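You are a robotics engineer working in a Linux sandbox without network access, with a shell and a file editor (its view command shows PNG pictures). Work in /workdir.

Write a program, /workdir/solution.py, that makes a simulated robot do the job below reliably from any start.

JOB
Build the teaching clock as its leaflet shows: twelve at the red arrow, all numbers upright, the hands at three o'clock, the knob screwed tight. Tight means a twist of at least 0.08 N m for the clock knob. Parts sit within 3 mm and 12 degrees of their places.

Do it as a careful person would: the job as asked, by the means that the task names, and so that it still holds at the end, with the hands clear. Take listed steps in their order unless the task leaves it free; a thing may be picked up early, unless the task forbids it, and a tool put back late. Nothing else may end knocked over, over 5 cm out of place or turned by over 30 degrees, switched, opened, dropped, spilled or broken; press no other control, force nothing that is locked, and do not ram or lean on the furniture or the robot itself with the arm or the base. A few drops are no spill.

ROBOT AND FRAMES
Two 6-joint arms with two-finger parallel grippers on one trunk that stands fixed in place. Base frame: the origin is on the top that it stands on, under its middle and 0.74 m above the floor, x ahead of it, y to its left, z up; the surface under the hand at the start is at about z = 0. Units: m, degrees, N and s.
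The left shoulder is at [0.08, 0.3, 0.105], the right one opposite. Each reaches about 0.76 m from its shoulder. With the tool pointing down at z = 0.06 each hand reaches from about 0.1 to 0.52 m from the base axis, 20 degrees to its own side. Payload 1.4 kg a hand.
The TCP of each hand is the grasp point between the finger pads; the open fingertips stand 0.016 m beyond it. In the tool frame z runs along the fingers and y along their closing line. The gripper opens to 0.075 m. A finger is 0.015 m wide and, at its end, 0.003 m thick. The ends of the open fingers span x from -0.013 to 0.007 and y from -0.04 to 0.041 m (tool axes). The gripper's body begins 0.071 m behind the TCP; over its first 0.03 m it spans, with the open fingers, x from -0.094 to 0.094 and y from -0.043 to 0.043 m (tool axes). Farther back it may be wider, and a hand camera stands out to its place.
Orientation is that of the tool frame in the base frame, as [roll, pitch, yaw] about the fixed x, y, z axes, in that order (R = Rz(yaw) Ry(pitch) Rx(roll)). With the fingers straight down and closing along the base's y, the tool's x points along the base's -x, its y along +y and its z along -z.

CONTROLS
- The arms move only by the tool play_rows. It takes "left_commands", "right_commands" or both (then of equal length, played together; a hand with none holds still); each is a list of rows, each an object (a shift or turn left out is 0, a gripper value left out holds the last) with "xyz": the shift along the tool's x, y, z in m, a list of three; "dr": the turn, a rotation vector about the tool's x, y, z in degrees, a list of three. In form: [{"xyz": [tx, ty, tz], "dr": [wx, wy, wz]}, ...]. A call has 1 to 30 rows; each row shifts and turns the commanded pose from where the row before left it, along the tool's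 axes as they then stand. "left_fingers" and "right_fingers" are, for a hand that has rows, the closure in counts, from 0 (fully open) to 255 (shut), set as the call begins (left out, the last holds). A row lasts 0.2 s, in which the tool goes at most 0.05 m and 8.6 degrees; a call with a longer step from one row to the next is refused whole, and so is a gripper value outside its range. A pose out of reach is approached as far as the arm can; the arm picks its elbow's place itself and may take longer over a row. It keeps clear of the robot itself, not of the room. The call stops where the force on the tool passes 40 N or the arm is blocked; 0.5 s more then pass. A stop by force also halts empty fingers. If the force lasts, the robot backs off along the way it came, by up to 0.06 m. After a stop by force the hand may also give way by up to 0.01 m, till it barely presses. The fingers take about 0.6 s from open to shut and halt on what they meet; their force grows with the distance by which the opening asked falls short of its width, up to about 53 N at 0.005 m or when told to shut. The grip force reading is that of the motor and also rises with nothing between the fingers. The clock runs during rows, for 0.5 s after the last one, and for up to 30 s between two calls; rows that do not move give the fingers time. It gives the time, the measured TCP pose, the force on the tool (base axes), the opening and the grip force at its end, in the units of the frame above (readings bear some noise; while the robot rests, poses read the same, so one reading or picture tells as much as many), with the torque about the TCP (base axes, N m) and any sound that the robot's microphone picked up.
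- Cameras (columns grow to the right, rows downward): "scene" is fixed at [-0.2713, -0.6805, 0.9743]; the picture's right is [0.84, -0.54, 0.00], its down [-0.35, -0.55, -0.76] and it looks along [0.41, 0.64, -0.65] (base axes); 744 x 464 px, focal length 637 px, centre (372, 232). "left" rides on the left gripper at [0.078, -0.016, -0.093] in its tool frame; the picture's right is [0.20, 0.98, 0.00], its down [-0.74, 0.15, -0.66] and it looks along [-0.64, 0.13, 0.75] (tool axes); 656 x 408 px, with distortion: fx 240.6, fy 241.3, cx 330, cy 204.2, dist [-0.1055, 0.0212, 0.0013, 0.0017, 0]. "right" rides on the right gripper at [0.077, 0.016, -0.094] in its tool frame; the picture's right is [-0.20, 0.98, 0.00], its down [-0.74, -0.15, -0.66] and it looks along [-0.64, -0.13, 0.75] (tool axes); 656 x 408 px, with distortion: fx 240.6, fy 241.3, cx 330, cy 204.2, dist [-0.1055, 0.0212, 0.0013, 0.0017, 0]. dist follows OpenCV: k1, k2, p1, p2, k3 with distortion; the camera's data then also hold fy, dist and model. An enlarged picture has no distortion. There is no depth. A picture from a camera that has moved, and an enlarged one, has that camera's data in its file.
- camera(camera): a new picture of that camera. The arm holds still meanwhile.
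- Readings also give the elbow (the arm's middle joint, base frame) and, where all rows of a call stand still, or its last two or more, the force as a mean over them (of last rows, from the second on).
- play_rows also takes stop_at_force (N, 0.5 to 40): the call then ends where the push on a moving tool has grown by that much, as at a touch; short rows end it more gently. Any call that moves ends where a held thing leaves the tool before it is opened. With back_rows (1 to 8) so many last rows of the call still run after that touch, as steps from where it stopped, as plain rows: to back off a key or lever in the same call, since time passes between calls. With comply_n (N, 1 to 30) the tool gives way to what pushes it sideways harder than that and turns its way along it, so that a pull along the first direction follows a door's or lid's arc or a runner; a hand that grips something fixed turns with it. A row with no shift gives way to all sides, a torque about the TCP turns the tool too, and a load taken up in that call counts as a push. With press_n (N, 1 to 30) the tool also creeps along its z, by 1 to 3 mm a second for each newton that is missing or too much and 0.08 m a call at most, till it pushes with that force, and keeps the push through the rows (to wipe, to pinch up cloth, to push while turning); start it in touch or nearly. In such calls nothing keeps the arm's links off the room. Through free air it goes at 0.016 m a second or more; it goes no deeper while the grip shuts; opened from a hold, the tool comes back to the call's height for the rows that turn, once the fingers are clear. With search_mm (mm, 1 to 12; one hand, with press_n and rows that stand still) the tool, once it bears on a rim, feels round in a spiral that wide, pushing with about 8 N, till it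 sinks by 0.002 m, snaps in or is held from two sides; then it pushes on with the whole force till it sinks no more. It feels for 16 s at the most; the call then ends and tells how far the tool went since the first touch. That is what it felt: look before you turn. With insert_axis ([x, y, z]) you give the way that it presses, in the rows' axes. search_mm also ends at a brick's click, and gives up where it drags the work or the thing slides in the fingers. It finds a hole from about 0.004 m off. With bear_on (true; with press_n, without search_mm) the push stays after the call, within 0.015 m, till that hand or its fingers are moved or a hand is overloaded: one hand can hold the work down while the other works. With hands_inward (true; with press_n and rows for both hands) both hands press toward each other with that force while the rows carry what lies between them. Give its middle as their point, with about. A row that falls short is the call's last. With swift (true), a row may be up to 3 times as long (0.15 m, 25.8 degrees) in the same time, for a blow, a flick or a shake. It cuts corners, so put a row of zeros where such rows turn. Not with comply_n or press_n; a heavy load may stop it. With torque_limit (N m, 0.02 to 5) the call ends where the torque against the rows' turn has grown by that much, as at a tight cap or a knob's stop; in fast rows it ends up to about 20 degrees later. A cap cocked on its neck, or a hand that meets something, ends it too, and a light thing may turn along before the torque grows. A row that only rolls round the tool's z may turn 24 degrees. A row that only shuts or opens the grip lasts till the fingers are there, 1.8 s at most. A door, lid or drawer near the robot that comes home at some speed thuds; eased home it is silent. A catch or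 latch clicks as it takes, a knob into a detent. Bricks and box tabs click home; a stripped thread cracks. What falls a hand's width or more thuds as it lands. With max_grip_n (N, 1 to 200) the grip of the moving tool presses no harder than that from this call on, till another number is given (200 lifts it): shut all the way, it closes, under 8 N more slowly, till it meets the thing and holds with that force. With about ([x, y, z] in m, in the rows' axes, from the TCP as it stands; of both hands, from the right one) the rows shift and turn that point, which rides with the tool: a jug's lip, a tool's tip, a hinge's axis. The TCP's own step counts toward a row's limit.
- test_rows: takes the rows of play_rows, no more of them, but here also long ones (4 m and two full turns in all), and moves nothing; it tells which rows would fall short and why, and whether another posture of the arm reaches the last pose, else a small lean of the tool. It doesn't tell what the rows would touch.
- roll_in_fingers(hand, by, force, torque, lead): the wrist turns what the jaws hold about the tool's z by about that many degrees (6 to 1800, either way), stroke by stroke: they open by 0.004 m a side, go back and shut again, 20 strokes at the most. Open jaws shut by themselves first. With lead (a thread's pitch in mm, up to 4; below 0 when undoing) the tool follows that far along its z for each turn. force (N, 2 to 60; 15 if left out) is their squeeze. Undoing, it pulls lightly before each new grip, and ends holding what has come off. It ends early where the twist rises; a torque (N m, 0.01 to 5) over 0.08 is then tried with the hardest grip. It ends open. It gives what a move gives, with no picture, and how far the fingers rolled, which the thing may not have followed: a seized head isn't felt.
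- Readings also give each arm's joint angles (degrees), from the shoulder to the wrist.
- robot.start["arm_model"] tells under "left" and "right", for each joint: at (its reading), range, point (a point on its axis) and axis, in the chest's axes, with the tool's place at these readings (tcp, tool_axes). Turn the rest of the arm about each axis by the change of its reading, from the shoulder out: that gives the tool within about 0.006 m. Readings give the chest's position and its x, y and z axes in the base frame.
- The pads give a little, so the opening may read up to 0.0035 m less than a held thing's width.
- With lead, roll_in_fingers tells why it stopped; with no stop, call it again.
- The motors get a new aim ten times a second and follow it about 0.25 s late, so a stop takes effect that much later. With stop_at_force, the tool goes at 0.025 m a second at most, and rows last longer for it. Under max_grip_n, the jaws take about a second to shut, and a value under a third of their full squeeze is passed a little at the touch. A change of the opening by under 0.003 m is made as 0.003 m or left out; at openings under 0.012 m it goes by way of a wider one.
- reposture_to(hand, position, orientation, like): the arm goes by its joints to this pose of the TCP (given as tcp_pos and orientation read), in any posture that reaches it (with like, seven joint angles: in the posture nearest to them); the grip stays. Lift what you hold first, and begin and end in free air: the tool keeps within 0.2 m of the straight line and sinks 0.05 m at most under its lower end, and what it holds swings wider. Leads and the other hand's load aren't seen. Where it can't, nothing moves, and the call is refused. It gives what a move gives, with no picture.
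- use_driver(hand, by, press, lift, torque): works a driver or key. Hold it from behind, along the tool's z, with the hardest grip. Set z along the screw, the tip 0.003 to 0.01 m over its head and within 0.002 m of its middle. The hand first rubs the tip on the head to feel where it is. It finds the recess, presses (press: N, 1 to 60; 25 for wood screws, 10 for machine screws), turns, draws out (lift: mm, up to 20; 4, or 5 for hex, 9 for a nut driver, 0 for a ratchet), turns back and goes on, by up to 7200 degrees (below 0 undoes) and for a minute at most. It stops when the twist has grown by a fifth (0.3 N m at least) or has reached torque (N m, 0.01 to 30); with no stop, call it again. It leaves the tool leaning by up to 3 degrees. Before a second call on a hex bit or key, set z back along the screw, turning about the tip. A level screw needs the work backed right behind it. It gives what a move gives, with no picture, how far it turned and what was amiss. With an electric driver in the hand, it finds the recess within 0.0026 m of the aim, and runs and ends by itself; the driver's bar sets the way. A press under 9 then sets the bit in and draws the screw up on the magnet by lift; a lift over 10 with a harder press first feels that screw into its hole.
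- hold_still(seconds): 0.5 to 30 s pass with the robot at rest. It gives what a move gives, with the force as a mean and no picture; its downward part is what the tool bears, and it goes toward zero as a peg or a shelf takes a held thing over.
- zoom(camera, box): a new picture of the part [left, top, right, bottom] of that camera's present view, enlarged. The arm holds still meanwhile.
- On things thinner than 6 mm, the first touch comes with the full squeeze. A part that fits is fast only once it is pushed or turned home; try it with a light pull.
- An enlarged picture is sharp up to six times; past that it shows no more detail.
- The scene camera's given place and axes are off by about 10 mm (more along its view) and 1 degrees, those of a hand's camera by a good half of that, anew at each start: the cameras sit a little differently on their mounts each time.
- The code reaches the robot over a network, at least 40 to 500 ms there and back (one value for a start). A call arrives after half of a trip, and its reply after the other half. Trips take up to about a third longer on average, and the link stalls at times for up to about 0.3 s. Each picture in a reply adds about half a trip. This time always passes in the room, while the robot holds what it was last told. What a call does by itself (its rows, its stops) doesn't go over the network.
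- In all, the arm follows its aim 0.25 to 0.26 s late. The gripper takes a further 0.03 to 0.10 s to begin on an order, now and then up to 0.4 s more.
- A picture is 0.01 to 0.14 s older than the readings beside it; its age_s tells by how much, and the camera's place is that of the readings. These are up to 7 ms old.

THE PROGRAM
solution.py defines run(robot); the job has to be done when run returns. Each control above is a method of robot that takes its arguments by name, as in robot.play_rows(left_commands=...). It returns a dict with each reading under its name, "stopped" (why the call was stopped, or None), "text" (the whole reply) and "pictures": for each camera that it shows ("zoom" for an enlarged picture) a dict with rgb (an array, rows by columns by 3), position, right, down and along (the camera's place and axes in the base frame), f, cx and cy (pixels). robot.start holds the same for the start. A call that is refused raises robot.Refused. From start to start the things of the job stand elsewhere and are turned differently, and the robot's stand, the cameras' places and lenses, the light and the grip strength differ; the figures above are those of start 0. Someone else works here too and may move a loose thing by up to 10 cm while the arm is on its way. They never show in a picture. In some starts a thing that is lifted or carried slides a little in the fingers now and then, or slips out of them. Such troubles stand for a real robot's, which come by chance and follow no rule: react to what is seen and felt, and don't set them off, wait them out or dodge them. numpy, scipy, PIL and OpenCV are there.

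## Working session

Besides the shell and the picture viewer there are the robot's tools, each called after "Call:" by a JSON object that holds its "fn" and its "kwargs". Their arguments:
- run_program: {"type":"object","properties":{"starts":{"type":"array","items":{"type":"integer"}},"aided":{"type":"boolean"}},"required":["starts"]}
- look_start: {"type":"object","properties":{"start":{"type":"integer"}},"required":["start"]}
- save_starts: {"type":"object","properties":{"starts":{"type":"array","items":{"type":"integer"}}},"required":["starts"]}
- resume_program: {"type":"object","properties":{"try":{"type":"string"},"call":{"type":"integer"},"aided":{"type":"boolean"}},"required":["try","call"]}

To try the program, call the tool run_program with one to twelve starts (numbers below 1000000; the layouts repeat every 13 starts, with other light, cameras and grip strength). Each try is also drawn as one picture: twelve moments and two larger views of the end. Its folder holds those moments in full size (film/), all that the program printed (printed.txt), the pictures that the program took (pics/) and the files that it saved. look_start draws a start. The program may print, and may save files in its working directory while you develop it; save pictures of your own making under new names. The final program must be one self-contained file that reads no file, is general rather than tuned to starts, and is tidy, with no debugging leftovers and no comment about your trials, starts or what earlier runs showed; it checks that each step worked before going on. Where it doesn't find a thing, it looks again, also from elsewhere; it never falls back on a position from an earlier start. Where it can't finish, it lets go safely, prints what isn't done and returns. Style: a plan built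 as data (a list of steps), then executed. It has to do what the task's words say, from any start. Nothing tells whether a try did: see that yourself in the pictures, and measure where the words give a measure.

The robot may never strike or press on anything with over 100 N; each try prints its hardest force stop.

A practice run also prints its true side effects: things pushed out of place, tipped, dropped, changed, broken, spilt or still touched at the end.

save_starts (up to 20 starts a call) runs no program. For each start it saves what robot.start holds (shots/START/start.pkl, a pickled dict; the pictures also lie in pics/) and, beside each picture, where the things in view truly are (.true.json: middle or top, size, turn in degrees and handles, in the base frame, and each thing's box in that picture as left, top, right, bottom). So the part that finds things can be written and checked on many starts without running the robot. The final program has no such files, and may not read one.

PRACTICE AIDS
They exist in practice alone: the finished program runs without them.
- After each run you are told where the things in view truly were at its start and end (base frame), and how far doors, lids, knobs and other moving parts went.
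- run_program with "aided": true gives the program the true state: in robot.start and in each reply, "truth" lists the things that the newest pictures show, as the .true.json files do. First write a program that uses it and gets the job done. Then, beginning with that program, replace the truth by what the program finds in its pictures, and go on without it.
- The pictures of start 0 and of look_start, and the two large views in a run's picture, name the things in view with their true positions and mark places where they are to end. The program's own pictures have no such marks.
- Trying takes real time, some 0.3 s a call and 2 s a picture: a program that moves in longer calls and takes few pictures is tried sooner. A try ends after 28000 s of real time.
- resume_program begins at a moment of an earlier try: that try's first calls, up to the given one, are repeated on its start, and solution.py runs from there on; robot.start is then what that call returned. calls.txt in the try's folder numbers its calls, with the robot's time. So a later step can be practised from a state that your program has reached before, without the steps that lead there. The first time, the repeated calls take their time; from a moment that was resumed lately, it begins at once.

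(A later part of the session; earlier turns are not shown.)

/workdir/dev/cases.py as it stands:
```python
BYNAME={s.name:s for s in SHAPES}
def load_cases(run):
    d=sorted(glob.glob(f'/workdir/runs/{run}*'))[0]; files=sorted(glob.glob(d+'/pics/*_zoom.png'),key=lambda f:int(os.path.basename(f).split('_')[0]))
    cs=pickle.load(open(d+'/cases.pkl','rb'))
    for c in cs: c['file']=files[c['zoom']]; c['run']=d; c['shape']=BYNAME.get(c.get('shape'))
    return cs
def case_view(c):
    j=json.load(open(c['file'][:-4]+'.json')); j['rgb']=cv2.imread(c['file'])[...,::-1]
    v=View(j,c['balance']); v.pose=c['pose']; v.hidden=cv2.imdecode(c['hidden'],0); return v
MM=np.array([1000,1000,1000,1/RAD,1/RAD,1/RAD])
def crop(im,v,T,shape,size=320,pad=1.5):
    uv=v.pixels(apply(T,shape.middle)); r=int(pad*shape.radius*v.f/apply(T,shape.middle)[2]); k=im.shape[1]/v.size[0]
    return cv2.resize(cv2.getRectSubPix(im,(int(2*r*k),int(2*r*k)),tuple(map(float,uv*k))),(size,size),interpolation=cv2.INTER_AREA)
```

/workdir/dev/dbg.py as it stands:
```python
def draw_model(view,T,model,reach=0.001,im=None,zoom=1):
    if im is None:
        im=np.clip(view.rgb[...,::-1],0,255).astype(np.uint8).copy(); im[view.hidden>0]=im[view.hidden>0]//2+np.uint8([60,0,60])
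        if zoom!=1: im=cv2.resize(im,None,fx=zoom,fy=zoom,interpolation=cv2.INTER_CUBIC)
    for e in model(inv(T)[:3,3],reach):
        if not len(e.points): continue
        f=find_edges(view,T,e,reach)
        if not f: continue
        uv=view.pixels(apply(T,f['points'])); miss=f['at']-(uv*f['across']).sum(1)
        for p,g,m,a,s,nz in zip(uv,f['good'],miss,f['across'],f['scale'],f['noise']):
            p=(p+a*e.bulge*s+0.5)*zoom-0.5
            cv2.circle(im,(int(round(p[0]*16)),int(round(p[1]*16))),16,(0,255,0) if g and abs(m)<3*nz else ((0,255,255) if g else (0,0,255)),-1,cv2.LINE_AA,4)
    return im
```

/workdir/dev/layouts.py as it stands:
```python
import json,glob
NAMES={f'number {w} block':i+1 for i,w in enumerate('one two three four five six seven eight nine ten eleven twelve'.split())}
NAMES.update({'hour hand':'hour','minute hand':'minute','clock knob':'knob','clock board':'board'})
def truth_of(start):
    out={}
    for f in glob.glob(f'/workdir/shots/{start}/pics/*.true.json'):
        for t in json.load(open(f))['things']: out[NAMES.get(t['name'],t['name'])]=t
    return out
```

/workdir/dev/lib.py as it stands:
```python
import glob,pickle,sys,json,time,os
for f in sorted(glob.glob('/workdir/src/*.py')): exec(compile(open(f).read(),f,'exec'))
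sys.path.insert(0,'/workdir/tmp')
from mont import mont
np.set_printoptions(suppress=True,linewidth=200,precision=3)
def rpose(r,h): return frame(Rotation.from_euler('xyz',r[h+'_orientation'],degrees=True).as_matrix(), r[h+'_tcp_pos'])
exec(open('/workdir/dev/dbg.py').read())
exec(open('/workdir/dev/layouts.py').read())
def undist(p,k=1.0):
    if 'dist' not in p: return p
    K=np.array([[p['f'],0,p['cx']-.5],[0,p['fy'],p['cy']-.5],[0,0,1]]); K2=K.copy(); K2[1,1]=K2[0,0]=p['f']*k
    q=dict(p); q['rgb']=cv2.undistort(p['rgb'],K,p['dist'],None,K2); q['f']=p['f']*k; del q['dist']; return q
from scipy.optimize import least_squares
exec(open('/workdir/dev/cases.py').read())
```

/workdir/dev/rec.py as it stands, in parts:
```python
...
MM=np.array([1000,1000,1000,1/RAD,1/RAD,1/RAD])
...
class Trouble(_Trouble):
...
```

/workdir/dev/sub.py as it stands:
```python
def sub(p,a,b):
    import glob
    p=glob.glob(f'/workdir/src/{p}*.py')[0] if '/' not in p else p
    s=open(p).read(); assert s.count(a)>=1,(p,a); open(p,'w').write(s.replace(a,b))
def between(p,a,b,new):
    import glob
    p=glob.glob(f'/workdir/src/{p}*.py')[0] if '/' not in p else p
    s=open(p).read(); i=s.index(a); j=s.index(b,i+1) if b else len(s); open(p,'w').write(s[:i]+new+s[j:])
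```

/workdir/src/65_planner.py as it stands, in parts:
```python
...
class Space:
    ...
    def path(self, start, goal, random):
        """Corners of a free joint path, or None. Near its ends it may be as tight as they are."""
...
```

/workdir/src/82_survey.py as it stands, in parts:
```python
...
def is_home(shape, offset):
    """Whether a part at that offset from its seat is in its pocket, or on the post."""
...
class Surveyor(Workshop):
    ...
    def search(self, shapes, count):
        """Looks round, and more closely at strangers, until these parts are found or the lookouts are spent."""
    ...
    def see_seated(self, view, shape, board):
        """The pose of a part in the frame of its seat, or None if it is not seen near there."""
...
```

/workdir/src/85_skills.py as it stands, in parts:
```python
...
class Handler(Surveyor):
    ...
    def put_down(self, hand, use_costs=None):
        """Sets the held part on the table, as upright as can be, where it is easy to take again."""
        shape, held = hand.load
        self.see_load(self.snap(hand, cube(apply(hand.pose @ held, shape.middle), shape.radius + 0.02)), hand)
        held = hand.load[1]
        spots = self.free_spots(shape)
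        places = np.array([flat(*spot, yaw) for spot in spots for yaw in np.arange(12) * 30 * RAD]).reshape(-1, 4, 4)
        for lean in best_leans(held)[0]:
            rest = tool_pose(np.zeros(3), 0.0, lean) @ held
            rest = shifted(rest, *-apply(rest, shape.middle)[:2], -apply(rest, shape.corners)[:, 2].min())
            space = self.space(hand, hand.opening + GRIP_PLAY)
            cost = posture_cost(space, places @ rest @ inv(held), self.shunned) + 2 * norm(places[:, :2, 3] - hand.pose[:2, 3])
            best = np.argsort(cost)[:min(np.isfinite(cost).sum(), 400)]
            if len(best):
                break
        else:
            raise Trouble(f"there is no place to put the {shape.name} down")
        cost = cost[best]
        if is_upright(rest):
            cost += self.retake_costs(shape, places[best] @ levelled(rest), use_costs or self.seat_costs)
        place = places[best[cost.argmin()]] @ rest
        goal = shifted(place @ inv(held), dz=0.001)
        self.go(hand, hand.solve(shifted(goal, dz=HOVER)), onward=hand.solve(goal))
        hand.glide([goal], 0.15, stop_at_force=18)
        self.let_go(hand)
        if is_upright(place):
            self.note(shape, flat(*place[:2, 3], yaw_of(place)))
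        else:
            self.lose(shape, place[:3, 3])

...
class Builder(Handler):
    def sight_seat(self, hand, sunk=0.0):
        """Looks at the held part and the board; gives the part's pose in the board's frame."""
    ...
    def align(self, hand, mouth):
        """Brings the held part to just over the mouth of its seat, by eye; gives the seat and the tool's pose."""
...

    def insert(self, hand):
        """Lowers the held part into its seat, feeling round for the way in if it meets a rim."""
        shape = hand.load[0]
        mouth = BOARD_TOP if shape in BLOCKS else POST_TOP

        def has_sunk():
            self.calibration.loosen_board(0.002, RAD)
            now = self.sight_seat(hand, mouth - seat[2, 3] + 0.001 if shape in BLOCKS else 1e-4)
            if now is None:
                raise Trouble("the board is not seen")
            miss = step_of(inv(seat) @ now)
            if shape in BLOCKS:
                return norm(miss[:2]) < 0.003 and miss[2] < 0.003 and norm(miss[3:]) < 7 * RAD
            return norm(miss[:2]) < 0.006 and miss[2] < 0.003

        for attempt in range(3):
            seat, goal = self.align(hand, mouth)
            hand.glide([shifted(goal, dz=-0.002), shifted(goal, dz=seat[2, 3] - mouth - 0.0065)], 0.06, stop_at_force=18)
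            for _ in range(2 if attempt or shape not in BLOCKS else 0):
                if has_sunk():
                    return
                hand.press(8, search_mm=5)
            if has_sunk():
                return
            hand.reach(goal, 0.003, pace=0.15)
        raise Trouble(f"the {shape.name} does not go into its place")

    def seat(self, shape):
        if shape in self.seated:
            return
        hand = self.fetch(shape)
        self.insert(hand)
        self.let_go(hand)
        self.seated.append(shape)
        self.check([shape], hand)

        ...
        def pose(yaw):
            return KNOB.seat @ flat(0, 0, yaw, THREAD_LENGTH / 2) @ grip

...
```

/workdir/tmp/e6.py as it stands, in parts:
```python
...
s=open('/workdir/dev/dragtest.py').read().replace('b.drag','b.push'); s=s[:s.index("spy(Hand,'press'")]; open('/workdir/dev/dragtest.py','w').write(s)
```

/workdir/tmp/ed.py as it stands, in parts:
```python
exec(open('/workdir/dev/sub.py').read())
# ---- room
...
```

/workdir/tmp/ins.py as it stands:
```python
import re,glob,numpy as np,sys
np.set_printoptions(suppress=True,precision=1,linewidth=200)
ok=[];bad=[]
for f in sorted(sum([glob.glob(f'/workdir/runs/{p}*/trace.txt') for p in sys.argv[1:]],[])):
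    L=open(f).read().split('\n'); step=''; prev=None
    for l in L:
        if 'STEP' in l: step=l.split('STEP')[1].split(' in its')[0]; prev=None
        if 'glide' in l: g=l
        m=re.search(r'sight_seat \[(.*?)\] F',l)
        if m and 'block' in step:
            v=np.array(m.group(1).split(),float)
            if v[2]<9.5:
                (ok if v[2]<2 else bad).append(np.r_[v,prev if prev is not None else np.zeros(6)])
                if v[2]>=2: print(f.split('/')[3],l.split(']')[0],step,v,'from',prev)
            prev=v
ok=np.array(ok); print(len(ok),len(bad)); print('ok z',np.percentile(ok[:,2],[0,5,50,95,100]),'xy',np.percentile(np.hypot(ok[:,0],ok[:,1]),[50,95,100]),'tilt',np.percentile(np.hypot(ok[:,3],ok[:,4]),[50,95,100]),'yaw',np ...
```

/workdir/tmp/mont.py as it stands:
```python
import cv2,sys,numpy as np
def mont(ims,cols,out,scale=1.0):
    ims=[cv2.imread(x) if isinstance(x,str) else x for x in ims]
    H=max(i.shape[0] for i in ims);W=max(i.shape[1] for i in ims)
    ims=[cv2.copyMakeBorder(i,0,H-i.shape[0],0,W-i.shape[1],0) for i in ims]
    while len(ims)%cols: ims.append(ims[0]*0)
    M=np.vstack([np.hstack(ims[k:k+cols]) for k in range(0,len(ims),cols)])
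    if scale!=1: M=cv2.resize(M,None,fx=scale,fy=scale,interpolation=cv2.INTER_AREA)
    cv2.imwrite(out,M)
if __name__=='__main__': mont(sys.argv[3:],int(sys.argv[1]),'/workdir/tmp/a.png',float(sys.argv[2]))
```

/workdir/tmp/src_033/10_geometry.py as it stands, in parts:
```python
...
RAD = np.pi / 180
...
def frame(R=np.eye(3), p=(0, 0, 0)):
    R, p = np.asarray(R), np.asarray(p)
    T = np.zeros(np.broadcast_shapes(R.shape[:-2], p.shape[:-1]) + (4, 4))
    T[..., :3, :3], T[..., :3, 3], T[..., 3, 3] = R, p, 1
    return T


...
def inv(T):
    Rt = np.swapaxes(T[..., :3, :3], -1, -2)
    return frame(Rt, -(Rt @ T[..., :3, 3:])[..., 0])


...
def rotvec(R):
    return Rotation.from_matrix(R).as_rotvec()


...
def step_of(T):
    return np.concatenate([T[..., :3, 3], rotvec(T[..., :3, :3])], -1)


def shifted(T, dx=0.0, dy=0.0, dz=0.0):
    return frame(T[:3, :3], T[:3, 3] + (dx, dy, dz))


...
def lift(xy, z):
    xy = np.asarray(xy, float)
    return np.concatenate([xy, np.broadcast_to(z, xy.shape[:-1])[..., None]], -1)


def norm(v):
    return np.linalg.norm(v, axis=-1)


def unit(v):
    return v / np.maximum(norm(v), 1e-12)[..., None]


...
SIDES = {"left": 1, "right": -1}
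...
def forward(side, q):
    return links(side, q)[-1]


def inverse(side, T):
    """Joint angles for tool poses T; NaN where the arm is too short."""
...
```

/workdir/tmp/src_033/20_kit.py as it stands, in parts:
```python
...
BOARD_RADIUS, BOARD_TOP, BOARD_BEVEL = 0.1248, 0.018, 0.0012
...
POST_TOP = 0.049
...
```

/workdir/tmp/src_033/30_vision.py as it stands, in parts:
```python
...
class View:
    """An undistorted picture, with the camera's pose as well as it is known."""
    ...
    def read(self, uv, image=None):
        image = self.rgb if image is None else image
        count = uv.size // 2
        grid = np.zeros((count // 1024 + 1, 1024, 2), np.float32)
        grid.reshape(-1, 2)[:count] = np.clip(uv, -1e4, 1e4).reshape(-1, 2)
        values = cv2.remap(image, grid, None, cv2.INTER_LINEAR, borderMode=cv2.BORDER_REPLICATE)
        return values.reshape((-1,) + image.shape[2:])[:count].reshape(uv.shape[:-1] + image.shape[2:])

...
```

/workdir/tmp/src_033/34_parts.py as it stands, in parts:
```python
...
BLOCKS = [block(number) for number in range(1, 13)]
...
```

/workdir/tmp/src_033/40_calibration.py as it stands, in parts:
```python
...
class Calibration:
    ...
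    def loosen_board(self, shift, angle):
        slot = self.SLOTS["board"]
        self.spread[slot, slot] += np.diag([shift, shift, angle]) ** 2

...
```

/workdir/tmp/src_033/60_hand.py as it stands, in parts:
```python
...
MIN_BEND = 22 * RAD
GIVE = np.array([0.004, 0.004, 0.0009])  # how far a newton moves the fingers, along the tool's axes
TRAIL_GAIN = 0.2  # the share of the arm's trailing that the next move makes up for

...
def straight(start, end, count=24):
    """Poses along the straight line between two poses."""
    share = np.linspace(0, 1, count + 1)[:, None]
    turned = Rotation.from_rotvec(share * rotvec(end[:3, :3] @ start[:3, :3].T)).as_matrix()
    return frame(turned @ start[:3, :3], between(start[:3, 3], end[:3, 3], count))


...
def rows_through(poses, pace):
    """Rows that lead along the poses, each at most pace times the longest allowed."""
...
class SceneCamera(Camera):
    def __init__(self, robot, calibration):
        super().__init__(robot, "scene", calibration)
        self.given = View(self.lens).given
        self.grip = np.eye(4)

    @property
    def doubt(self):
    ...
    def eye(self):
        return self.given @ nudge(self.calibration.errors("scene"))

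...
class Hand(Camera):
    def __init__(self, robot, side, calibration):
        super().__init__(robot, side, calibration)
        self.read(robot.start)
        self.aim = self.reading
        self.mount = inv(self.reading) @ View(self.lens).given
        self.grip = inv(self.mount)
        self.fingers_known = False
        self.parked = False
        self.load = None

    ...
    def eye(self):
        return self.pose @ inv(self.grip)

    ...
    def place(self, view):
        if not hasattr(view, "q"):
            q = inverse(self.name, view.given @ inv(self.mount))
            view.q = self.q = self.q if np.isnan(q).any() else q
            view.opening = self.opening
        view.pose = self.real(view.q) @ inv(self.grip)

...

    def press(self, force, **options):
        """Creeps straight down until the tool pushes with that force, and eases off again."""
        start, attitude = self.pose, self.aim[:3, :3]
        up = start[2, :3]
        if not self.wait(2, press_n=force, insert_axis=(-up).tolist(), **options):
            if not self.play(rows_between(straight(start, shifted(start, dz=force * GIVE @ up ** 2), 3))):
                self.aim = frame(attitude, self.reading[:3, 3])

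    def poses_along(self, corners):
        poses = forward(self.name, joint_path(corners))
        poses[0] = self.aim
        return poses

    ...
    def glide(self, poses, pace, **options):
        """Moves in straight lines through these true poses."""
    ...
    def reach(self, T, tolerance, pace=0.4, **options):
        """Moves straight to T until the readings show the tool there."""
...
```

```bash
cd /workdir && python tmp/ins.py 026 033 034 | cut -c1-190; grep -n "STEP put the block 4" -A46 runs/034_start4/trace.txt | cut -c1-200 | head -80
```

```text
026_start10 [258  put the block 9 [ 0.6 -0.8  6.4  0.1 -0.5  0.4] from [ 0.2 -1.8 14.7 -0.1 -0.3  0.3]
026_start2 [142  put the block 3 [-0.6 -0.4  5.   0.7 -0.1 -0.3] from [-1.8  0.8 12.7  0.3  0.1 -0.1]
026_start2 [146  put the block 3 [-0.9 -0.   5.4  0.6  0.1  0.1] from [ 0.4 -1.1 13.1  0.2 -0.1 -0.2]
026_start5 [147  put the block 4 [-1.9  0.5  8.   0.1  0.   0.1] from [-1.8 -0.7 14.6  0.   0.1 -0.2]
026_start5 [151  put the block 4 [-1.   0.1  7.9  0.1  0.1  0.1] from [-1.8  1.2 12.2  0.1  0.1  0.1]
026_start5 [154  put the block 4 [ 1.5 -0.2  4.4  0.6 -2.4  1.7] from [-1.   0.1  7.9  0.1  0.1  0.1]
026_start5 [157  put the block 4 [ 1.6  0.1  5.6  0.7 -2.1  2.6] from [ 1.5 -0.2  4.4  0.6 -2.4  1.7]
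026_start5 [172  put the block 4 [-1.3 -0.7  8.   0.   0.5 -0. ] from [-1.6 -1.  13.8 -0.2  0.4 -0.2]
026_start6 [138  put the block 3 [-2.7 -1.   7.6 -0.2  3.1  0.5] from [-0.7  0.  15.  -0.1  0.5 -0.1]
026_start6 [144  put the block 3 [ 0.  -0.1  6.3  0.1 -0.1  0.3] from [-0.6  0.1 13.8 -0.1 -0.   0.1]
026_start6 [147  put the block 3 [ 0.8 -0.4  2.9  1.6 -0.5 -0.1] from [ 0.  -0.1  6.3  0.1 -0.1  0.3]
026_start7 [279  put the block 5 [-0.3  0.2  6.   0.  -0.1 -0.1] from [-1.5  0.4 14.4  0.1 -0.2  0.2]
026_start7 [406  put the block 11 [-0.7  0.9  6.2  0.5  0.7 -0.2] from [-0.6  0.3 14.  -0.2 -0.3 -0. ]
026_start7 [410  put the block 11 [-0.3  0.4  5.7  0.3  0.3 -0.2] from [-0.7  1.4 12.6  0.4  0.4 -0.2]
033_start0 [168  put the block 4 [ 0.7 -0.8  6.7 -0.1 -0.6  0.3] from [-0.  -0.8 14.6  0.1 -0.4  0.1]
033_start0 [305  put the block 10 [-1.3 -0.3  6.8 -0.1  0.3 -0.1] from [ 0.   1.  12.5 -0.3 -0.2 -0.1]
033_start4 [89  put the block 1 [ 1.2  0.6  7.1  0.5 -0.3  0.1] from [-0.1 -1.3 11.8 -0.4  0.2  0.3]
033_start4 [241  put the block 4 [ 0.3  0.9  6.  -0.3 -0.7  0.2] from [ 1.   1.8 13.8  0.2  0.1 -0. ]
033_start4 [250  put the block 4 [ 2.6  0.8  7.9  0.1 -0.8  0.3] from [ 0.5  1.6 12.7 -0.3 -0.2  0.2]
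033_start4 [254  put the block 4 [-1.8 -0.8  7.3  2.8 -3.4  0.6] from [ 2.6  0.8  7.9  0.1 -0.8  0.3]
033_start4 [420  put the block 6 [ 0.   0.5  2.1  0.3 -0.1  0.1] from [-0.9 -0.7 12.6 -0.1  0.3  0.1]
034_start4 [185  put the block 3 [-4.5  0.4  7.9  0.4  0.9 -0.1] from [ 1.9 -1.4 56.6 -0.3 -1.1 -0.2]
034_start4 [212  put the block 4 [ 0.5  1.6  6.4 -0.1 -0.5  0.2] from [ 0.8  0.9 13.7 -0.2  0.2 -0. ]
034_start4 [227  put the block 4 [ 2.9  1.2  7.8  0.2 -1.1  0.3] from [ 2.3  0.8 13.  -0.1 -0.2  0.1]
034_start4 [231  put the block 4 [ 0.4 -0.5  7.5  1.7 -1.3  2.6] from [ 2.9  1.2  7.8  0.2 -1.1  0.3]
034_start4 [235  put the block 4 [ 0.4 -0.   3.   4.2  0.2  2.8] from [ 0.4 -0.5  7.5  1.7 -1.3  2.6]
034_start4 [352  put the block 6 [ 2.1  2.2  8.   0.5 -0.9  0.2] from [ 2.1  1.3 13.8 -0.4  0.1 -0.1]
034_start4 [358  put the block 6 [ 0.5  1.2  6.8  0.5 -0.4  0.3] from [ 0.2  2.3 12.6  0.1 -0.1  0.1]
034_start4 [384  put the block 7 [-0.2  2.7  7.2  1.3  0.8 -0.3] from [-0.4  2.3 14.   0.1 -0.4  0.2]
034_start4 [389  put the block 7 [-0.1  0.5  5.8  0.3  0.1 -0.2] from [ 2.  -0.6 11.2  0.1  0.1 -0.3]
163 30
ok z [-2.6 -1.8 -0.9  0.5  1.7] xy [0.7 1.3 3.1] tilt [0.3 1.  3.6] yaw [0.1 0.4 3.2] before [1.1 1.9 2.4]
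232:[192] STEP put the block 4 in its place clock 272.0 cpu 26.87
233-[192] PICK block 4 right width 36.0 cost 0.21
234-[193] follow left 3 q [-29. -22.  69.  81.  91.   0.] miss [-1.1 -1.   2.6]
235-[194] follow right 4 q [ 20. -18. 137.  61.  83.  96.] miss [ 1.2  0.2 -1.6]
236-[196] note block 4 err [ 4.3  1.6 -3.6] yaw 0 tilt 1 0
237-[197] glide right miss [-1.4  1.3 -0.1] [-0.2 -0.2 -0.1] F [-0.1  0.5  0.9]
238-[198] note block 4 err [ 4.5  1.3 -3.6] yaw 0 tilt 1 0
239-[199] glide right miss [-1.   0.4  1.2] [-0.3 -0.2 -0.2] F [0.6 0.4 2.3]
240-[201] see_load sup 1.0 held [ -7.6  -0.1  28.4 -15.1  -0.2 179.3] open 35.0
241-[202] glide right miss [-0.5 -0.1 -0.7] [0.  0.2 0.1] F [-2.1 -0.5 -1.5]
242-[204] follow right 3 q [  44.   55.   32.   88.  100. -113.] miss [-0.7 -0.5  2.5]
243-[206] see_load sup 0.84 held [ -7.7   0.   28.4 -15.3   0.  179.2] open 35.0
244-[206] see_board right sup 0.9 280 surprise 0.82 board [424.5  80.2 -24.2]
245-[206] sight_seat [ 1.4  1.2 51.6  0.4 -0.  -0.5] F [1.4 0.6 0.6]
246-[207] glide right miss [-1.2 -0.8  0.2] [ 0.1  0.1 -0.1] F [4.9 5.1 0.4]
247-[209] see_load sup 0.85 held [ -7.7   0.1  28.4 -15.3   0.1 179.2] open 35.0
248-[209] see_board right sup 0.9 246 surprise 0.66 board [424.4  80.1 -24.2]
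249-[209] sight_seat [ 0.8  0.9 13.7 -0.2  0.2 -0. ] F [4.9 5.1 0.4]
250-[210] glide right miss [-0.5 -0.6  6.3] [-0.4 -0.2 -0. ] F [2.5 4.2 7.1]
251-[212] see_load sup 0.76 held [ -7.7   0.   28.3 -15.3  -0.1 179.2] open 35.0
252-[212] see_board right sup 0.88 226 surprise 3.63 board [425.2  78.8 -24.4]
253-[212] sight_seat [ 0.5  1.6  6.4 -0.1 -0.5  0.2] F [2.5 4.2 7.1]
254-[213] glide right miss [ 0.9  0.8 -0.2] [-0.2 -0.2 -0.1] F [-6.2 -6.2 -2. ]
255-[215] see_load sup 0.84 held [ -7.7   0.1  28.3 -15.2   0.2 179.2] open 35.0
256-[215] see_board right sup 0.86 231 surprise 0.17 board [425.4  78.7 -24.4]
257-[215] sight_seat [ 1.   3.6 14.9  0.  -0.3  0.2] F [-6.2 -6.2 -2. ]
258-[216] glide right miss [0.7 1.5 0.9] [-0.1 -0.2  0.1] F [0.2 0.7 0.7]
259-[218] see_load sup 0.84 held [ -7.8   0.1  28.3 -15.3   0.2 179.2] open 35.0
260-[218] see_board right sup 0.89 238 surprise 0.21 board [425.5  78.7 -24.4]
261-[218] sight_seat [ 1.8  3.1 14.9  0.  -0.2  0.1] F [0.2 0.7 0.7]
262-[219] glide right miss [ 0.2  0.4 -0.4] [-0.2 -0.   0.1] F [7.2 6.5 1. ]
263-[221] see_load sup 0.62 held [ -7.7   0.   28.3 -15.3  -0.2 179.2] open 35.0
264-[221] see_board right sup 0.89 241 surprise 0.45 board [425.5  78.7 -24.4]
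265-[221] sight_seat [ 1.9  1.6 12.6 -0.1 -0.1  0.2] F [7.2 6.5 1. ]
266-[222] glide right miss [ 0.2 -1.1 -1. ] [-0.2 -0.1  0.1] F [5.7 6.1 0.5]
267-[224] see_load sup 0.63 held [ -7.6   0.1  28.2 -15.2  -0.  179.3] open 35.0
268-[224] see_board right sup 0.91 249 surprise 0.52 board [425.5  78.6 -24.4]
269-[224] sight_seat [ 2.3  0.8 13.  -0.1 -0.2  0.1] F [5.7 6.1 0.5]
270-[225] glide right miss [-0.1 -0.9  7.1] [-0.3 -0.8  0.2] F [1.5 4.5 9.8]
271-[227] see_load sup 0.77 held [ -7.6  -0.   28.2 -15.2  -0.2 179.3] open 35.0
272-[227] see_board right sup 0.85 227 surprise 4.76 board [425.7  78.6 -24.5]
273-[227] sight_seat [ 2.9  1.2  7.8  0.2 -1.1  0.3] F [1.5 4.5 9.8]
274-[228] TEXT the right tool went since the first touch: [-0.0018, -0.0008, -0.0001]
275-[231] see_load sup 0.89 held [ -6.1   0.2  26.2 -17.6  -0.2 178.6] open 35.0
276-[231] see_board right sup 0.86 255 surprise 17.93 board [419.1  79.1 -26. ]
277-[231] sight_seat [ 0.4 -0.5  7.5  1.7 -1.3  2.6] F [-1.5 -5.1 -1.6]
278-[232] TEXT the right tool went since the first touch: [-0.0005, -0.0012, 0.0012]
```

```bash
cd /workdir && sed -n 205,213p runs/034_start4/calls.txt | cut -c1-200; cat > tmp/ins2.py <<'E'
import re,glob,numpy as np,sys
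np.set_printoptions(suppress=True,precision=1,linewidth=200)
for f in sorted(sum([glob.glob(f'/workdir/runs/{p}*/trace.txt') for p in sys.argv[1:]],[])):
    L=open(f).read().split('\n'); step=''; out={}
    for l in L:
        if 'STEP' in l: step=l.split('STEP')[1].split(' in its')[0]
        m=re.search(r'sight_seat \[(.*?)\] F',l)
        if 'block' in step: continue
        if 'first touch' in l: out.setdefault(step,[]).append('S')
        if m:
            v=np.array(m.group(1).split(),float)
            top={'hour':30.7,'minu':20.7,'knob':9.7}.get(step.split()[2][:4],0)
            if v[2]<top+1.5: out.setdefault(step,[]).append(str(v[:5]))
    for k,v in out.items(): print(f.split('/')[3],k[8:13],' '.join(v))
E
python tmp/ins2.py 026 033 034
```

```text
205 296.4 s zoom
206 296.6 s zoom
207 298.4 s play_rows
208 298.6 s zoom
209 298.8 s zoom
210 301.0 s play_rows
211 301.1 s zoom
212 301.3 s zoom
213 302.7 s play_rows
026_start10  hour [-0.4  1.1  0.1  0.5 -0.1]
026_start10  minu [-0.   0.6 -0.9  0.4  0.1]
026_start10  knob [ 0.5 -1.1  9.3  0.6 -1. ] [-0.4 -0.7  2.6  0.1 -0.2]
026_start11  hour [-0.9  1.2  0.8  0.2  0.1]
026_start11  minu [ 0.   0.7 -0.5  0.3 -0. ]
026_start11  knob [-0.5 -0.2  3.3  0.2  0.2]
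026_start12  hour [ 0.2  0.8 -1.1  0.3  0.2]
026_start12  minu [ 0.   0.5 -0.8  0.5 -0.1]
026_start12  knob [-0.1  1.3  2.4  0.4 -0.1]
026_start2  hour [ 0.1  0.8 -0.3  0.5  0.2]
026_start2  minu [ 0.3  0.8 -1.   0.3 -0. ]
026_start2  knob [-1.4 -0.4  5.4 -0.   0.1]
026_start5  hour [-0.7  0.5  0.2 -0.   0.2]
026_start5  minu [-0.   0.8 -0.8 -0.2  0.1]
026_start5  knob [-0.  -0.3  3.3 -0.7 -0.6]
026_start6  hour [-0.4  0.6 -0.3 -0.2  0.2]
026_start6  minu [-0.2  1.4 -0.5  0.1 -0. ]
026_start6  knob S [ 0.6 -2.7  4.9  1.4 -0.1]
026_start7  hour [-0.3  0.7  0.4  0.  -0.1]
026_start7  minu [-0.1  1.4 -1.6  0.5  0.1]
026_start7  knob [-0.4  0.4  2.5 -0.1  0. ]
026_start8  hour [ 0.3  0.8 -0.7 -0.2  0.2]
026_start8  minu [ 0.3  0.6 -0.8  0.2 -0.2]
026_start8  knob [-0.4 -0.6  4.1  0.5  0.3]
033_start0  hour [-0.1  2.1  0.7  0.3 -0.1]
033_start0  minu [0.9 1.  1.1 0.2 0.3]
033_start0  knob [-0.2  0.2  2.8  0.5  0.3]
033_start22  hour [-0.3  0.8 -1.1  0.3  0.3]
033_start22  minu [ 0.5  1.4 -1.2  0.1  0.5]
033_start22  knob [ 0.4  0.   3.8 -0.2 -0. ]
033_start3  hour [-0.1  0.9 -1.   0.3 -0. ]
033_start3  minu [-0.1  0.4  7.   0.  -0.5] [ 0.3  1.  -2.4 -0.   0.1]
033_start3  knob [-0.8 -0.8  4.3 -0.3 -0. ]
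033_start4  hour [ 0.1  0.5 -0.5  0.1 -0.1]
034_start22  hour [-0.3  0.7 -1.1  0.3  0. ]
034_start22  minu [0.7 1.8 0.2 0.4 0.3]
034_start22  knob [ 0.1 -0.4  3.  -0.5  0.1]
034_start4  hour [-0.5  1.  -0.2  0.1 -0.3]
034_start4  minu [0.1 0.7 0.5 0.5 0.5]
034_start4  knob [-0.5  1.2  5.4 -5.7 -5.6]
```

```bash
cd /workdir && cat > tmp/q.py <<'E'
exec(open('/workdir/dev/lib.py').read())
start,log=pickle.load(open('/workdir/runs/034_start4/log.pkl','rb'))
for n in range(203,213):
    name,k,d=log[n-1]
    print(n,name,{a:b for a,b in k.items() if 'commands' not in a}, d.get('right_tcp_pos'), [ (p['position'],p.get('age_s')) for p in d['pictures'].values()], d.get('clock'))
E
python tmp/q.py
```

```text
203 play_rows {} [0.4642, -0.0363, 0.111] [] 295.1
204 play_rows {} [0.4778, 0.0039, 0.0945] [] 296.3
205 zoom {'camera': 'right', 'box': [77, 0, 586, 317]} None [(array([ 0.527, -0.034,  0.2  ]), 0.047)] None
206 zoom {'camera': 'right', 'box': [79, 0, 591, 319]} None [(array([ 0.527, -0.034,  0.2  ]), 0.034)] None
207 play_rows {} [0.4775, 0.0044, 0.0569] [] 298.4
208 zoom {'camera': 'right', 'box': [76, 0, 586, 317]} None [(array([ 0.528, -0.032,  0.163]), 0.039)] None
209 zoom {'camera': 'right', 'box': [79, 0, 590, 318]} None [(array([ 0.528, -0.032,  0.163]), 0.039)] None
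210 play_rows {'stop_at_force': 18} [0.4781, 0.0042, 0.0482] [] 301.0
211 zoom {'camera': 'right', 'box': [76, 0, 587, 318]} None [(array([ 0.527, -0.032,  0.155]), 0.035)] None
212 zoom {'camera': 'right', 'box': [78, 0, 591, 319]} None [(array([ 0.527, -0.032,  0.155]), 0.046)] None
```

```bash
cd /workdir && cat > tmp/q.py <<'E'
exec(open('/workdir/dev/lib.py').read())
start,log=pickle.load(open('/workdir/runs/034_start4/log.pkl','rb'))
def given(p):
    axes = np.array([p["right"], p["down"], p["along"]]).T
    return frame(Rotation.from_matrix(axes).as_matrix(), p["position"])
mount=inv(rpose(start,'right'))@given(start['pictures']['right'])
last=None
for n in range(190,240):
    name,k,d=log[n-1]
    if 'right_tcp_pos' in d: last=rpose(d,'right'); print(n,name,np.array(d['right_tcp_pos'])*1000, d.get('right_grip_width'))
    elif name=='zoom': 
        T=given(d['pictures']['zoom'])@inv(mount); print(n,'    zoom',(T[:3,3]-last[:3,3])*1000, rotvec(T[:3,:3]@last[:3,:3].T)/RAD)
E
python tmp/q.py
```

```text
190 play_rows [ 217.  -457.9  375.2] 0.0386
191 play_rows [ 217.  -457.8  375.2] 0.0386
192     zoom [ 285.205  503.56  -305.303] [ 7.582 36.63  39.631]
193 play_rows [ 217.  -457.9  375.2] 0.0386
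194 play_rows [ 216.5 -177.2   58.2] 0.0654
195 play_rows [ 216.5 -177.1   58.3] 0.0654
196     zoom [0.292 1.365 0.054] [ 0.052 -0.027  0.018]
197 play_rows [ 213.1 -180.8   44.6] 0.0525
198     zoom [0.236 1.275 0.203] [ 0.01  -0.024 -0.016]
199 play_rows [ 213.9 -181.7   24.1] 0.0525
200 play_rows [ 213.8 -181.8   23.3] 0.035
201     zoom [0.163 1.02  0.014] [ 0.073 -0.009  0.071]
202 play_rows [ 214.  -182.7   57.3] 0.035
203 play_rows [464.2 -36.3 111. ] 0.035
204 play_rows [477.8   3.9  94.5] 0.035
205     zoom [ 2.293  0.651 -0.237] [ 0.021  0.007 -0.027]
206     zoom [ 2.275  0.639 -0.333] [ 0.012  0.018 -0.032]
207 play_rows [477.5   4.4  56.9] 0.035
208     zoom [2.283 0.581 0.119] [-0.001 -0.025  0.012]
209     zoom [2.271 0.675 0.123] [-0.003 -0.019  0.013]
210 play_rows [478.1   4.2  48.2] 0.035
211     zoom [ 2.095  0.648 -0.11 ] [-0.029  0.006  0.003]
212     zoom [ 2.095  0.638 -0.113] [-0.035  0.007  0.002]
213 play_rows [479.5   5.3  56.9] 0.035
214     zoom [2.276 0.629 0.635] [ 0.077 -0.089  0.063]
215     zoom [2.214 0.765 0.731] [ 0.094 -0.108  0.058]
216 play_rows [480.2   4.7  57.6] 0.035
217     zoom [2.141 0.468 0.064] [-0.006 -0.021  0.013]
218     zoom [2.141 0.468 0.064] [-0.006 -0.021  0.013]
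219 play_rows [479.8   3.4  56.3] 0.035
220     zoom [ 2.104  0.746 -0.498] [-0.034 -0.012  0.06 ]
221     zoom [ 2.07   0.712 -0.694] [-0.05   0.005  0.063]
222 play_rows [479.8   2.2  56. ] 0.035
223     zoom [ 2.184  0.702 -0.004] [ 0.036 -0.042  0.085]
224     zoom [ 2.18   0.701 -0.003] [ 0.034 -0.039  0.081]
225 play_rows [479.6   2.3  48.7] 0.035
226     zoom [2.517 1.017 0.32 ] [-0.024 -0.026  0.07 ]
227     zoom [2.54  1.017 0.31 ] [-0.026 -0.036  0.067]
228 play_rows [473.9   4.2  48.2] 0.035
229 play_rows [465.8   1.9  46.8] 0.035
230     zoom [2.386 0.644 0.194] [-0.038 -0.023  0.067]
231     zoom [2.382 0.655 0.199] [-0.033 -0.02   0.065]
232 play_rows [465.7  -1.2  40.5] 0.035
233 play_rows [459.9  -6.2  42.3] 0.035
234     zoom [2.256 0.838 0.114] [ 0.045 -0.029  0.02 ]
235     zoom [2.257 0.843 0.115] [ 0.048 -0.029  0.019]
236 play_rows [456.7  -8.4  41.5] 0.0422
237 play_rows [448.2 -17.7  73.6] 0.0419
238     zoom [2.507 0.575 0.131] [ 0.053 -0.114  0.084]
239     zoom [ 2.466  0.502 -0.079] [ 0.017 -0.095  0.094]
```

```bash
cd /workdir && cat > tmp/q.py <<'E'
exec(open('/workdir/dev/lib.py').read())
def given(p):
    axes = np.array([p["right"], p["down"], p["along"]]).T
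    return frame(Rotation.from_matrix(axes).as_matrix(), p["position"])
for run in ['034_start4','034_start22','033_start0','033_start3','026_start5','026_start7']:
  start,log=pickle.load(open(f'/workdir/runs/{run}/log.pkl','rb'))
  for h in ('left','right'):
    mount=inv(rpose(start,h))@given(start['pictures'][h])
    last=rpose(start,h); A=[];b=[];rot=[];J=[]; ld=start
    for name,k,d in log:
        if h+'_tcp_pos' in d: last=rpose(d,h); ld=d
        elif name=='zoom' and k['camera']==h:
            G=given(d['pictures']['zoom'])
            A.append(np.hstack([last[:3,:3],np.eye(3)])); b.append(G[:3,3]-last[:3,3]); rot.append(rotvec((G@inv(mount))[:3,:3]@last[:3,:3].T)/RAD)
            J.append(forward(h,np.delete(ld[h+'_joint angles'],2)*RAD)[:3,3]-last[:3,3])
    A=np.array(A);b=np.array(b); x=np.linalg.lstsq(A.reshape(-1,6),b.ravel(),rcond=None)[0]; r=(A@x-b)*1000
    print(run,h,len(b),'m',x[:3]*1000,'o',x[3:]*1000,'res',np.percentile(norm(r),[50,90,99,100]),'rot',np.percentile(norm(np.array(rot)),[50,99]),'fk-tcp',np.mean(J,0)*1000,np.std(J,0)*1000)
E
python tmp/q.py; grep -n "def inverse" -B22 -A32 src/10_geometry.py
```

```text
034_start4 left 168 m [ 77.497 -16.056 -93.379] o [-0.314 -0.039 -0.571] res [0.321 0.654 1.279 1.933] rot [0.079 0.216] fk-tcp [-0.035 -0.022 -0.052] [0.181 0.257 0.296]
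034_start4 right 151 m [ 77.477  16.11  -93.423] o [1.06  0.462 0.355] res [0.325 0.606 1.209 1.325] rot [0.087 0.199] fk-tcp [-0.004  0.028 -0.028] [0.197 0.265 0.307]
034_start22 left 149 m [ 77.464 -16.015 -93.511] o [-0.116 -0.254 -0.687] res [0.315 0.665 2.961 5.461] rot [0.096 0.609] fk-tcp [-0.013 -0.027  0.005] [0.237 0.261 0.327]
034_start22 right 146 m [ 77.408  16.036 -93.514] o [0.191 1.081 0.166] res [0.323 0.641 0.919 1.548] rot [0.099 0.34 ] fk-tcp [ 0.011 -0.019 -0.036] [0.205 0.204 0.259]
033_start0 left 150 m [ 77.44  -16.035 -93.371] o [ 0.136  0.133 -0.422] res [0.314 0.775 1.    1.272] rot [0.085 0.207] fk-tcp [ 0.005  0.004 -0.038] [0.224 0.2   0.219]
033_start0 right 35 m [ 77.388  16.119 -93.338] o [-0.432 -0.676  0.275] res [0.269 0.415 0.484 0.484] rot [0.069 0.109] fk-tcp [0.014 0.034 0.032] [0.199 0.229 0.236]
033_start3 left 158 m [ 77.473 -16.069 -93.476] o [ 0.172 -0.255 -0.71 ] res [0.261 0.466 0.797 1.006] rot [0.092 0.271] fk-tcp [ 0.004 -0.012 -0.039] [0.209 0.212 0.238]
033_start3 right 31 m [ 77.537  16.09  -93.488] o [-0.946  0.818  0.035] res [0.287 0.477 0.93  0.97 ] rot [0.178 0.284] fk-tcp [-0.137 -0.067  0.147] [0.171 0.149 0.205]
026_start5 left 177 m [ 77.47  -16.035 -93.451] o [ 0.203 -0.249 -0.685] res [0.262 0.472 1.016 1.561] rot [0.153 0.282] fk-tcp [ 0.009  0.027 -0.018] [0.214 0.222 0.243]
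026_start5 right 33 m [ 77.434  16.002 -93.321] o [-1.145  0.574  0.473] res [0.363 0.59  0.913 0.974] rot [0.162 0.395] fk-tcp [ 0.077  0.061 -0.256] [0.22  0.193 0.255]
026_start7 left 159 m [ 77.435 -16.08  -93.385] o [ 0.216 -0.183 -0.6  ] res [0.3   0.51  0.934 1.011] rot [0.147 0.279] fk-tcp [ 0.001  0.004 -0.001] [0.221 0.226 0.23 ]
026_start7 right 73 m [ 77.383  16.156 -93.233] o [-0.854  0.399  0.448] res [0.282 0.574 0.919 0.945] rot [0.154 0.277] fk-tcp [-0.06   0.037 -0.046] [0.248 0.206 0.222]
109-
110-
111-def mount_of(side):
112-    return MOUNT * (1, SIDES[side], 1)
113-
114-
115-def links(side, q):
116-    """Frames of turret, upper arm, forearm, wrist, wrist pivot and tool at joint angles q."""
117-    s, q = SIDES[side], np.asarray(q)
118-    turret = frame(turn(2, -s * q[..., 0]), mount_of(side))
119-    upper = turret @ frame(turn(1, q[..., 1]), (SHOULDER, 0, 0))
120-    fore = upper @ frame(turn(1, q[..., 2]), (0, 0, UPPER_ARM))
121-    wrist = fore @ frame(turn(1, q[..., 3]), (-ELBOW_CRANK, 0, FOREARM))
122-    pivot = wrist @ frame(turn(0, -s * (q[..., 4] - np.pi / 2)), (0, 0, WRIST))
123-    tool = pivot @ frame(turn(2, -s * q[..., 5])) @ frame(p=TCP_OFFSET)
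124-    return turret, upper, fore, wrist, pivot, tool
125-
126-
127-def forward(side, q):
128-    return links(side, q)[-1]
129-
130-
131:def inverse(side, T):
132-    """Joint angles for tool poses T; NaN where the arm is too short."""
133-    s, R = SIDES[side], T[..., :3, :3]
134-    pivot = T[..., :3, 3] - R @ TCP_OFFSET - mount_of(side)
135-    azimuth = np.arctan2(pivot[..., 1], pivot[..., 0])
136-    local = turn(2, -azimuth) @ R
137-    pitch = np.arctan2(local[..., 0, 2], local[..., 2, 2]) % (2 * np.pi)
138-    swing = -np.arcsin(np.clip(local[..., 1, 2], -1, 1))
139-    rest = turn(0, -swing) @ turn(1, -pitch) @ local
140-    roll = np.arctan2(rest[..., 1, 0], rest[..., 0, 0])
141-    out = np.hypot(pivot[..., 0], pivot[..., 1]) - SHOULDER - WRIST * np.sin(pitch)
142-    up = pivot[..., 2] - WRIST * np.cos(pitch)
143-    fore = np.hypot(FOREARM, ELBOW_CRANK)
144-    cosine = (out ** 2 + up ** 2 - UPPER_ARM ** 2 - fore ** 2) / (2 * UPPER_ARM * fore)
145-    bend = np.arccos(np.where(abs(cosine) <= 1, cosine, np.nan))
146-    shoulder = np.arctan2(out, up) - np.arctan2(fore * np.sin(bend), UPPER_ARM + fore * cosine)
147-    elbow = bend + np.arctan2(ELBOW_CRANK, FOREARM)
148-    return np.stack([-s * azimuth, shoulder, elbow, pitch - shoulder - elbow,
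149-                     np.pi / 2 - s * swing, -s * roll], -1)
150-
151-
152-def joint_margin(q):
153-    """Distance to the nearest joint stop; negative when out of range or reach."""
154-    margin = np.minimum(q - JOINT_RANGE[:, 0], JOINT_RANGE[:, 1] - q).min(-1)
155-    return np.nan_to_num(margin, nan=-1.0)
```

```bash
cd /workdir && cat src/15_body.py | sed -n 1,45p; cat > tmp/e1.py <<'E'
exec(open('/workdir/dev/sub.py').read())
sub('60','''GIVE = np.array([0.004, 0.004, 0.0009])  # how far a newton moves the fingers, along the tool's axes
''','''LENS_PLACE = np.array([0.0775, -0.016, -0.0934])  # of the left camera, in the tool's frame
''')
sub('60','''        self.mount = inv(self.reading) @ View(self.lens).given
''','''        given = View(self.lens).given
        self.mount = frame((inv(self.reading) @ given)[:3, :3], LENS_PLACE * (1, SIDES[side], 1))
        self.lens_offset = (self.reading @ self.mount - given)[:3, 3]
''')
sub('60','''inverse(self.name, view.given @ inv(self.mount))''','''inverse(self.name, shifted(view.given, *self.lens_offset) @ inv(self.mount))''')
between('60','    def press(self','    def poses_along','''    def tap(self, shift):
        """Eases off what the tool bears on, aims aside by the shift, and lowers the tool by it."""
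        level = shifted(self.aim, *shift[:2], self.reading[2, 3] - self.aim[2, 3])
        eased, lowered = shifted(level, dz=0.005), shifted(level, dz=shift[2])
        if not self.play(rows_through(straight(self.aim, eased), 0.15)):
            if not self.play(rows_through(straight(eased, lowered), 0.06), stop_at_force=TOUCH):
                self.aim = lowered

''')
sub('60','''TRAIL_GAIN = 0.2''','''TOUCH = 18  # the force at which a careful move ends
TRAIL_GAIN = 0.2''')
sub('85','hand.glide([goal], 0.15, stop_at_force=18)','hand.glide([goal], 0.15, stop_at_force=TOUCH)')
between('85','    def insert(self','    def seat(self','''    def insert(self, hand):
        """Lowers the held part into its seat; where it meets a rim, tries again a little to the side."""
        shape = hand.load[0]
        mouth, play = (BOARD_TOP, 0.003) if shape in BLOCKS else (POST_TOP, 0.006)
        for _ in range(3):
            seat, goal = self.align(hand, mouth)
            depth = mouth - seat[2, 3]
            hand.glide([shifted(goal, dz=-0.002), shifted(goal, dz=-depth - 0.0065)], 0.06, stop_at_force=TOUCH)
            for taps_left in range(4, -1, -1):
                self.calibration.loosen_board(0.002, RAD)
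                now = self.sight_seat(hand, depth + 0.001 if shape in BLOCKS else 1e-4)
                if now is None:
                    raise Trouble("the board is not seen")
                miss = step_of(inv(seat) @ now)
                if norm(miss[:2]) < play and miss[2] < 0.003 and (shape not in BLOCKS or norm(miss[3:]) < 4 * RAD):
                    return
                if not taps_left or norm(miss[:2]) > 0.006 or norm(miss[3:]) > 4 * RAD:
                    break
                aside = -(self.board @ seat)[:2, :2] @ miss[:2]
                hand.tap(lift(unit(aside) * np.clip(norm(aside), 0.0012, 0.003), -miss[2] - 0.002))
            hand.reach(goal, 0.003, pace=0.15)
        raise Trouble(f"the {shape.name} does not go into its place")

''')
E
python tmp/e1.py; cat dev/sub.py; grep -n "GIVE\|\.press(" src/*.py
```

```text
# ---------------------------------------------------------------------------
# The robot's body as balls: x, y, z and radius
# ---------------------------------------------------------------------------

def balls(start, end, radius, count):
    return lift(np.linspace(start, end, count), radius)


LINK_BALLS = [
    np.array([(0.015, 0, 0, 0.055)]),
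    np.vstack([balls((0, 0, 0.06), (0, 0, 0.19), 0.038, 4), (0, 0, 0.25, 0.055)]),
    np.vstack([(-0.04, 0, 0.02, 0.052), balls((-0.06, 0, 0.07), (-0.06, 0, 0.2), 0.036, 4),
               (-0.06, 0, 0.245, 0.045)]),
    np.array([(0, 0, 0, 0.042), (0.0, 0, 0.04, 0.04), (-0.05, 0, 0.074, 0.036)]),
    np.array([(0, 0, 0, 0.042), (0, 0, 0.045, 0.04)]),
]
CAMERA_BALLS = np.vstack([balls((0.025, 0, -0.108), (0.055, 0, -0.108), 0.012, 2),
                          balls((0.081, -0.016, -0.101), (0.081, 0.016, -0.101), 0.016, 2)])
PALM_BALLS = np.vstack([(-0.044, 0, -0.1, 0.03), balls((-0.074, -0.028, -0.08), (-0.074, 0.028, -0.08), 0.018, 3),
                        balls((-0.011, -0.028, -0.085), (-0.011, 0.028, -0.085), 0.016, 3)])
FINGER_BALLS = np.array([
    (-0.084, 0.018, -0.064, 0.013), (-0.058, 0.008, -0.052, 0.012), (-0.031, 0.003, -0.055, 0.015),
    (-0.005, 0.012, -0.053, 0.016), (-0.039, 0.006, -0.03, 0.009), (-0.024, 0.002, -0.03, 0.01),
    (-0.004, 0.008, -0.03, 0.011), (-0.02, 0.002, -0.011, 0.007), (-0.003, 0.003, -0.013, 0.008),
    (-0.013, 0.002, -0.001, 0.005), (-0.002, 0.002, -0.001, 0.005), (0.0, 0.002, 0.007, 0.004),
    (-0.011, 0.002, 0.007, 0.0035), (-0.006, 0.0012, 0.0135, 0.0035), (0.0, 0.0012, 0.0135, 0.0035),
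])
HAND_BULK = len(CAMERA_BALLS) + len(PALM_BALLS) + 2 * 4  # so many balls come before the slender ends of the fingers
MAST_BALLS = np.vstack([(0, 0, 0.01, 0.046), (0, 0, 0.055, 0.04),
                        balls((0, 0, 0.08), (-0.16, 0, 0.54), 0.024, 16),
                        balls((-0.16, 0, 0.54), (-0.16, 0, 0.66), 0.03, 4),
                        balls((-0.12, -0.025, 0.66), (-0.12, 0.025, 0.66), 0.045, 2)])


def foot_balls(side):
    x, y, _ = mount_of(side)
    return np.vstack([(x, y, 0.03, 0.05), balls((x, y - 0.075, -0.02), (x, y + 0.075, -0.02), 0.042, 5)])


def guard_balls(side):
    """The room that the robot, going by its readings, keeps free round a foot."""
    x, y, _ = mount_of(side)
    return np.vstack([(x, y, 0.03, 0.05), balls((x + 0.003, y - 0.068, 0.04), (x + 0.003, y + 0.068, 0.04), 0.043, 7)])
def sub(p,a,b):
    import glob
    p=glob.glob(f'/workdir/src/{p}*.py')[0] if '/' not in p else p
    s=open(p).read(); assert s.count(a)>=1,(p,a); open(p,'w').write(s.replace(a,b))
def between(p,a,b,new):
    import glob
    p=glob.glob(f'/workdir/src/{p}*.py')[0] if '/' not in p else p
    s=open(p).read(); i=s.index(a); j=s.index(b,i+1) if b else len(s); open(p,'w').write(s[:i]+new+s[j:])
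```

```bash
cd /workdir && grep -n "see_seated" runs/034_start4/trace.txt | grep "block 4"; cat > tmp/seated.py <<'E'
exec(open('/workdir/dev/lib.py').read())
class W(Surveyor):
    def __init__(s): s.hands=[]; s.loose={}
    board=None
class B: pass
_fit=fit_pose; last=[None]
def fit_pose(*a,**k):
    last[0]=_fit(*a,**k); return last[0]
rows=[]
for run in sys.argv[1:]:
  for d in sorted(glob.glob(f'/workdir/runs/{run}*')):
    if not os.path.exists(d+'/cases.pkl'): continue
    for c in load_cases(os.path.basename(d)):
        if c['kind']!='seated' or c['board'] is None or c['shape'] not in BLOCKS: continue
        v=case_view(c); w=W(); w.seated=[BYNAME[n] for n in c['seated']]; w.board=v.pose@c['board']; b=B(); b.pose=c['board']
        r=w.see_seated(v,c['shape'],b)
        rows.append((last[0].support if last[0] else 0,os.path.basename(d),c['n'],c['shape'].name,None if r is None else np.round(step_of(r)*MM,1),is_home(c['shape'],r),last[0] and last[0].count))
rows.sort(key=lambda r:r[0])
for r in rows[:30]: print(round(r[0],2),*r[1:])
print(len(rows),np.percentile([r[0] for r in rows],[5,10,25,50]))
a=np.array([r[4] for r in rows if r[4] is not None]); print(np.percentile(a,[0,1,50,99,100],axis=0))
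print([r for r in rows if r[1]=='034_start4' and r[3]=='block 4'])
E
python tmp/seated.py 026 033 034
```

```text
284:[239] see_seated block 4 [-0.8 -2.   1.7  2.1  0.9  7.2]
626:[525] see_seated block 4 [ 0.7 -2.2  0.4  1.7  0.9 -4.5]
0 026_start10 322 block 1 None False None
0 026_start11 368 block 5 None False None
0 026_start2 658 block 12 None False None
0 026_start5 390 block 6 None False None
0 026_start7 437 block 2 None False None
0 026_start8 311 block 7 None False None
0 033_start22 513 block 1 None False None
0 033_start4 580 block 7 None False None
0 034_start22 644 block 1 None False None
0 034_start22 644 block 2 None False None
0 034_start22 644 block 3 None False None
0 034_start4 525 block 2 None False None
0 034_start4 525 block 10 None False None
0.45 033_start3 357 block 5 None False 15
0.55 033_start0 364 block 7 [  0.5   0.2  -1.1   0.2  -0.6 -16.5] False 33
0.57 026_start8 311 block 10 [ 0.8 -0.6  0.2  0.1  1.1 -1.4] True 34
0.64 026_start8 311 block 6 [-0.4  0.9 -0.7 -0.1 -0.3 -9.7] False 38
0.72 026_start12 326 block 10 [ 0.6 -0.8 -0.2  0.3  0.3 -0.4] True 48
0.73 034_start4 525 block 3 [-1.   0.2 -0.1  0.5 -0.4 -0.3] True 46
0.77 026_start5 390 block 10 [ 1.2 -0.3 -0.3  0.1  0.6  0.6] True 14
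0.78 034_start4 239 block 4 [-0.8 -2.   1.7  2.1  0.9  7.2] True 117
0.79 026_start12 326 block 9 [ 0.8  0.4 -0.   0.1  0.6 -1.2] True 60
0.79 026_start6 328 block 6 [-0.  -0.   0.  -0.1 -0.1 -0.7] True 15
0.8 034_start4 525 block 9 [ 1.1  0.8  0.2 -0.5  1.1  0.6] True 79
0.8 026_start12 326 block 6 [-0.6  0.1 -1.6  0.5 -0.1 -0. ] True 124
0.8 026_start5 390 block 9 [ 0.6  0.9  0.2 -0.4  0.9  0.1] True 118
0.81 026_start10 322 block 6 [-0.1  0.3 -1.   0.3 -0.6  2. ] True 129
0.82 034_start4 525 block 12 [-0.1 -0.9 -0.   1.2 -0.  -0. ] True 153
0.83 033_start0 364 block 3 [-0.1  0.2  0.   0.2 -0.  -0.5] True 43
0.83 034_start22 644 block 9 [ 0.3  0.8 -0.4 -0.1  0.1 -0.6] True 89
348 [0.722 0.841 0.897 0.954]
[[ -2.1    -2.2    -3.     -1.5    -2.4   -16.5  ]
 [ -1.067  -1.267  -2.667  -1.034  -1.567  -3.571]
 [  0.     -0.1    -1.1     0.3    -0.2     0.   ]
 [  1.2     1.1     0.9     1.667   1.1     2.401]
 [  1.5     2.8     1.7     4.5     1.9    19.8  ]]
[(np.float64(0.7791164658634541), '034_start4', 239, 'block 4', array([-0.8, -2. ,  1.7,  2.1,  0.9,  7.2]), np.True_, 117), (np.float64(0.8481012658227853), '034_start4', 525, 'block 4', array([ 0.7, -2.2,  0.4,  1.7,  0.9, -4.5]), np.True_, 117)]
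```

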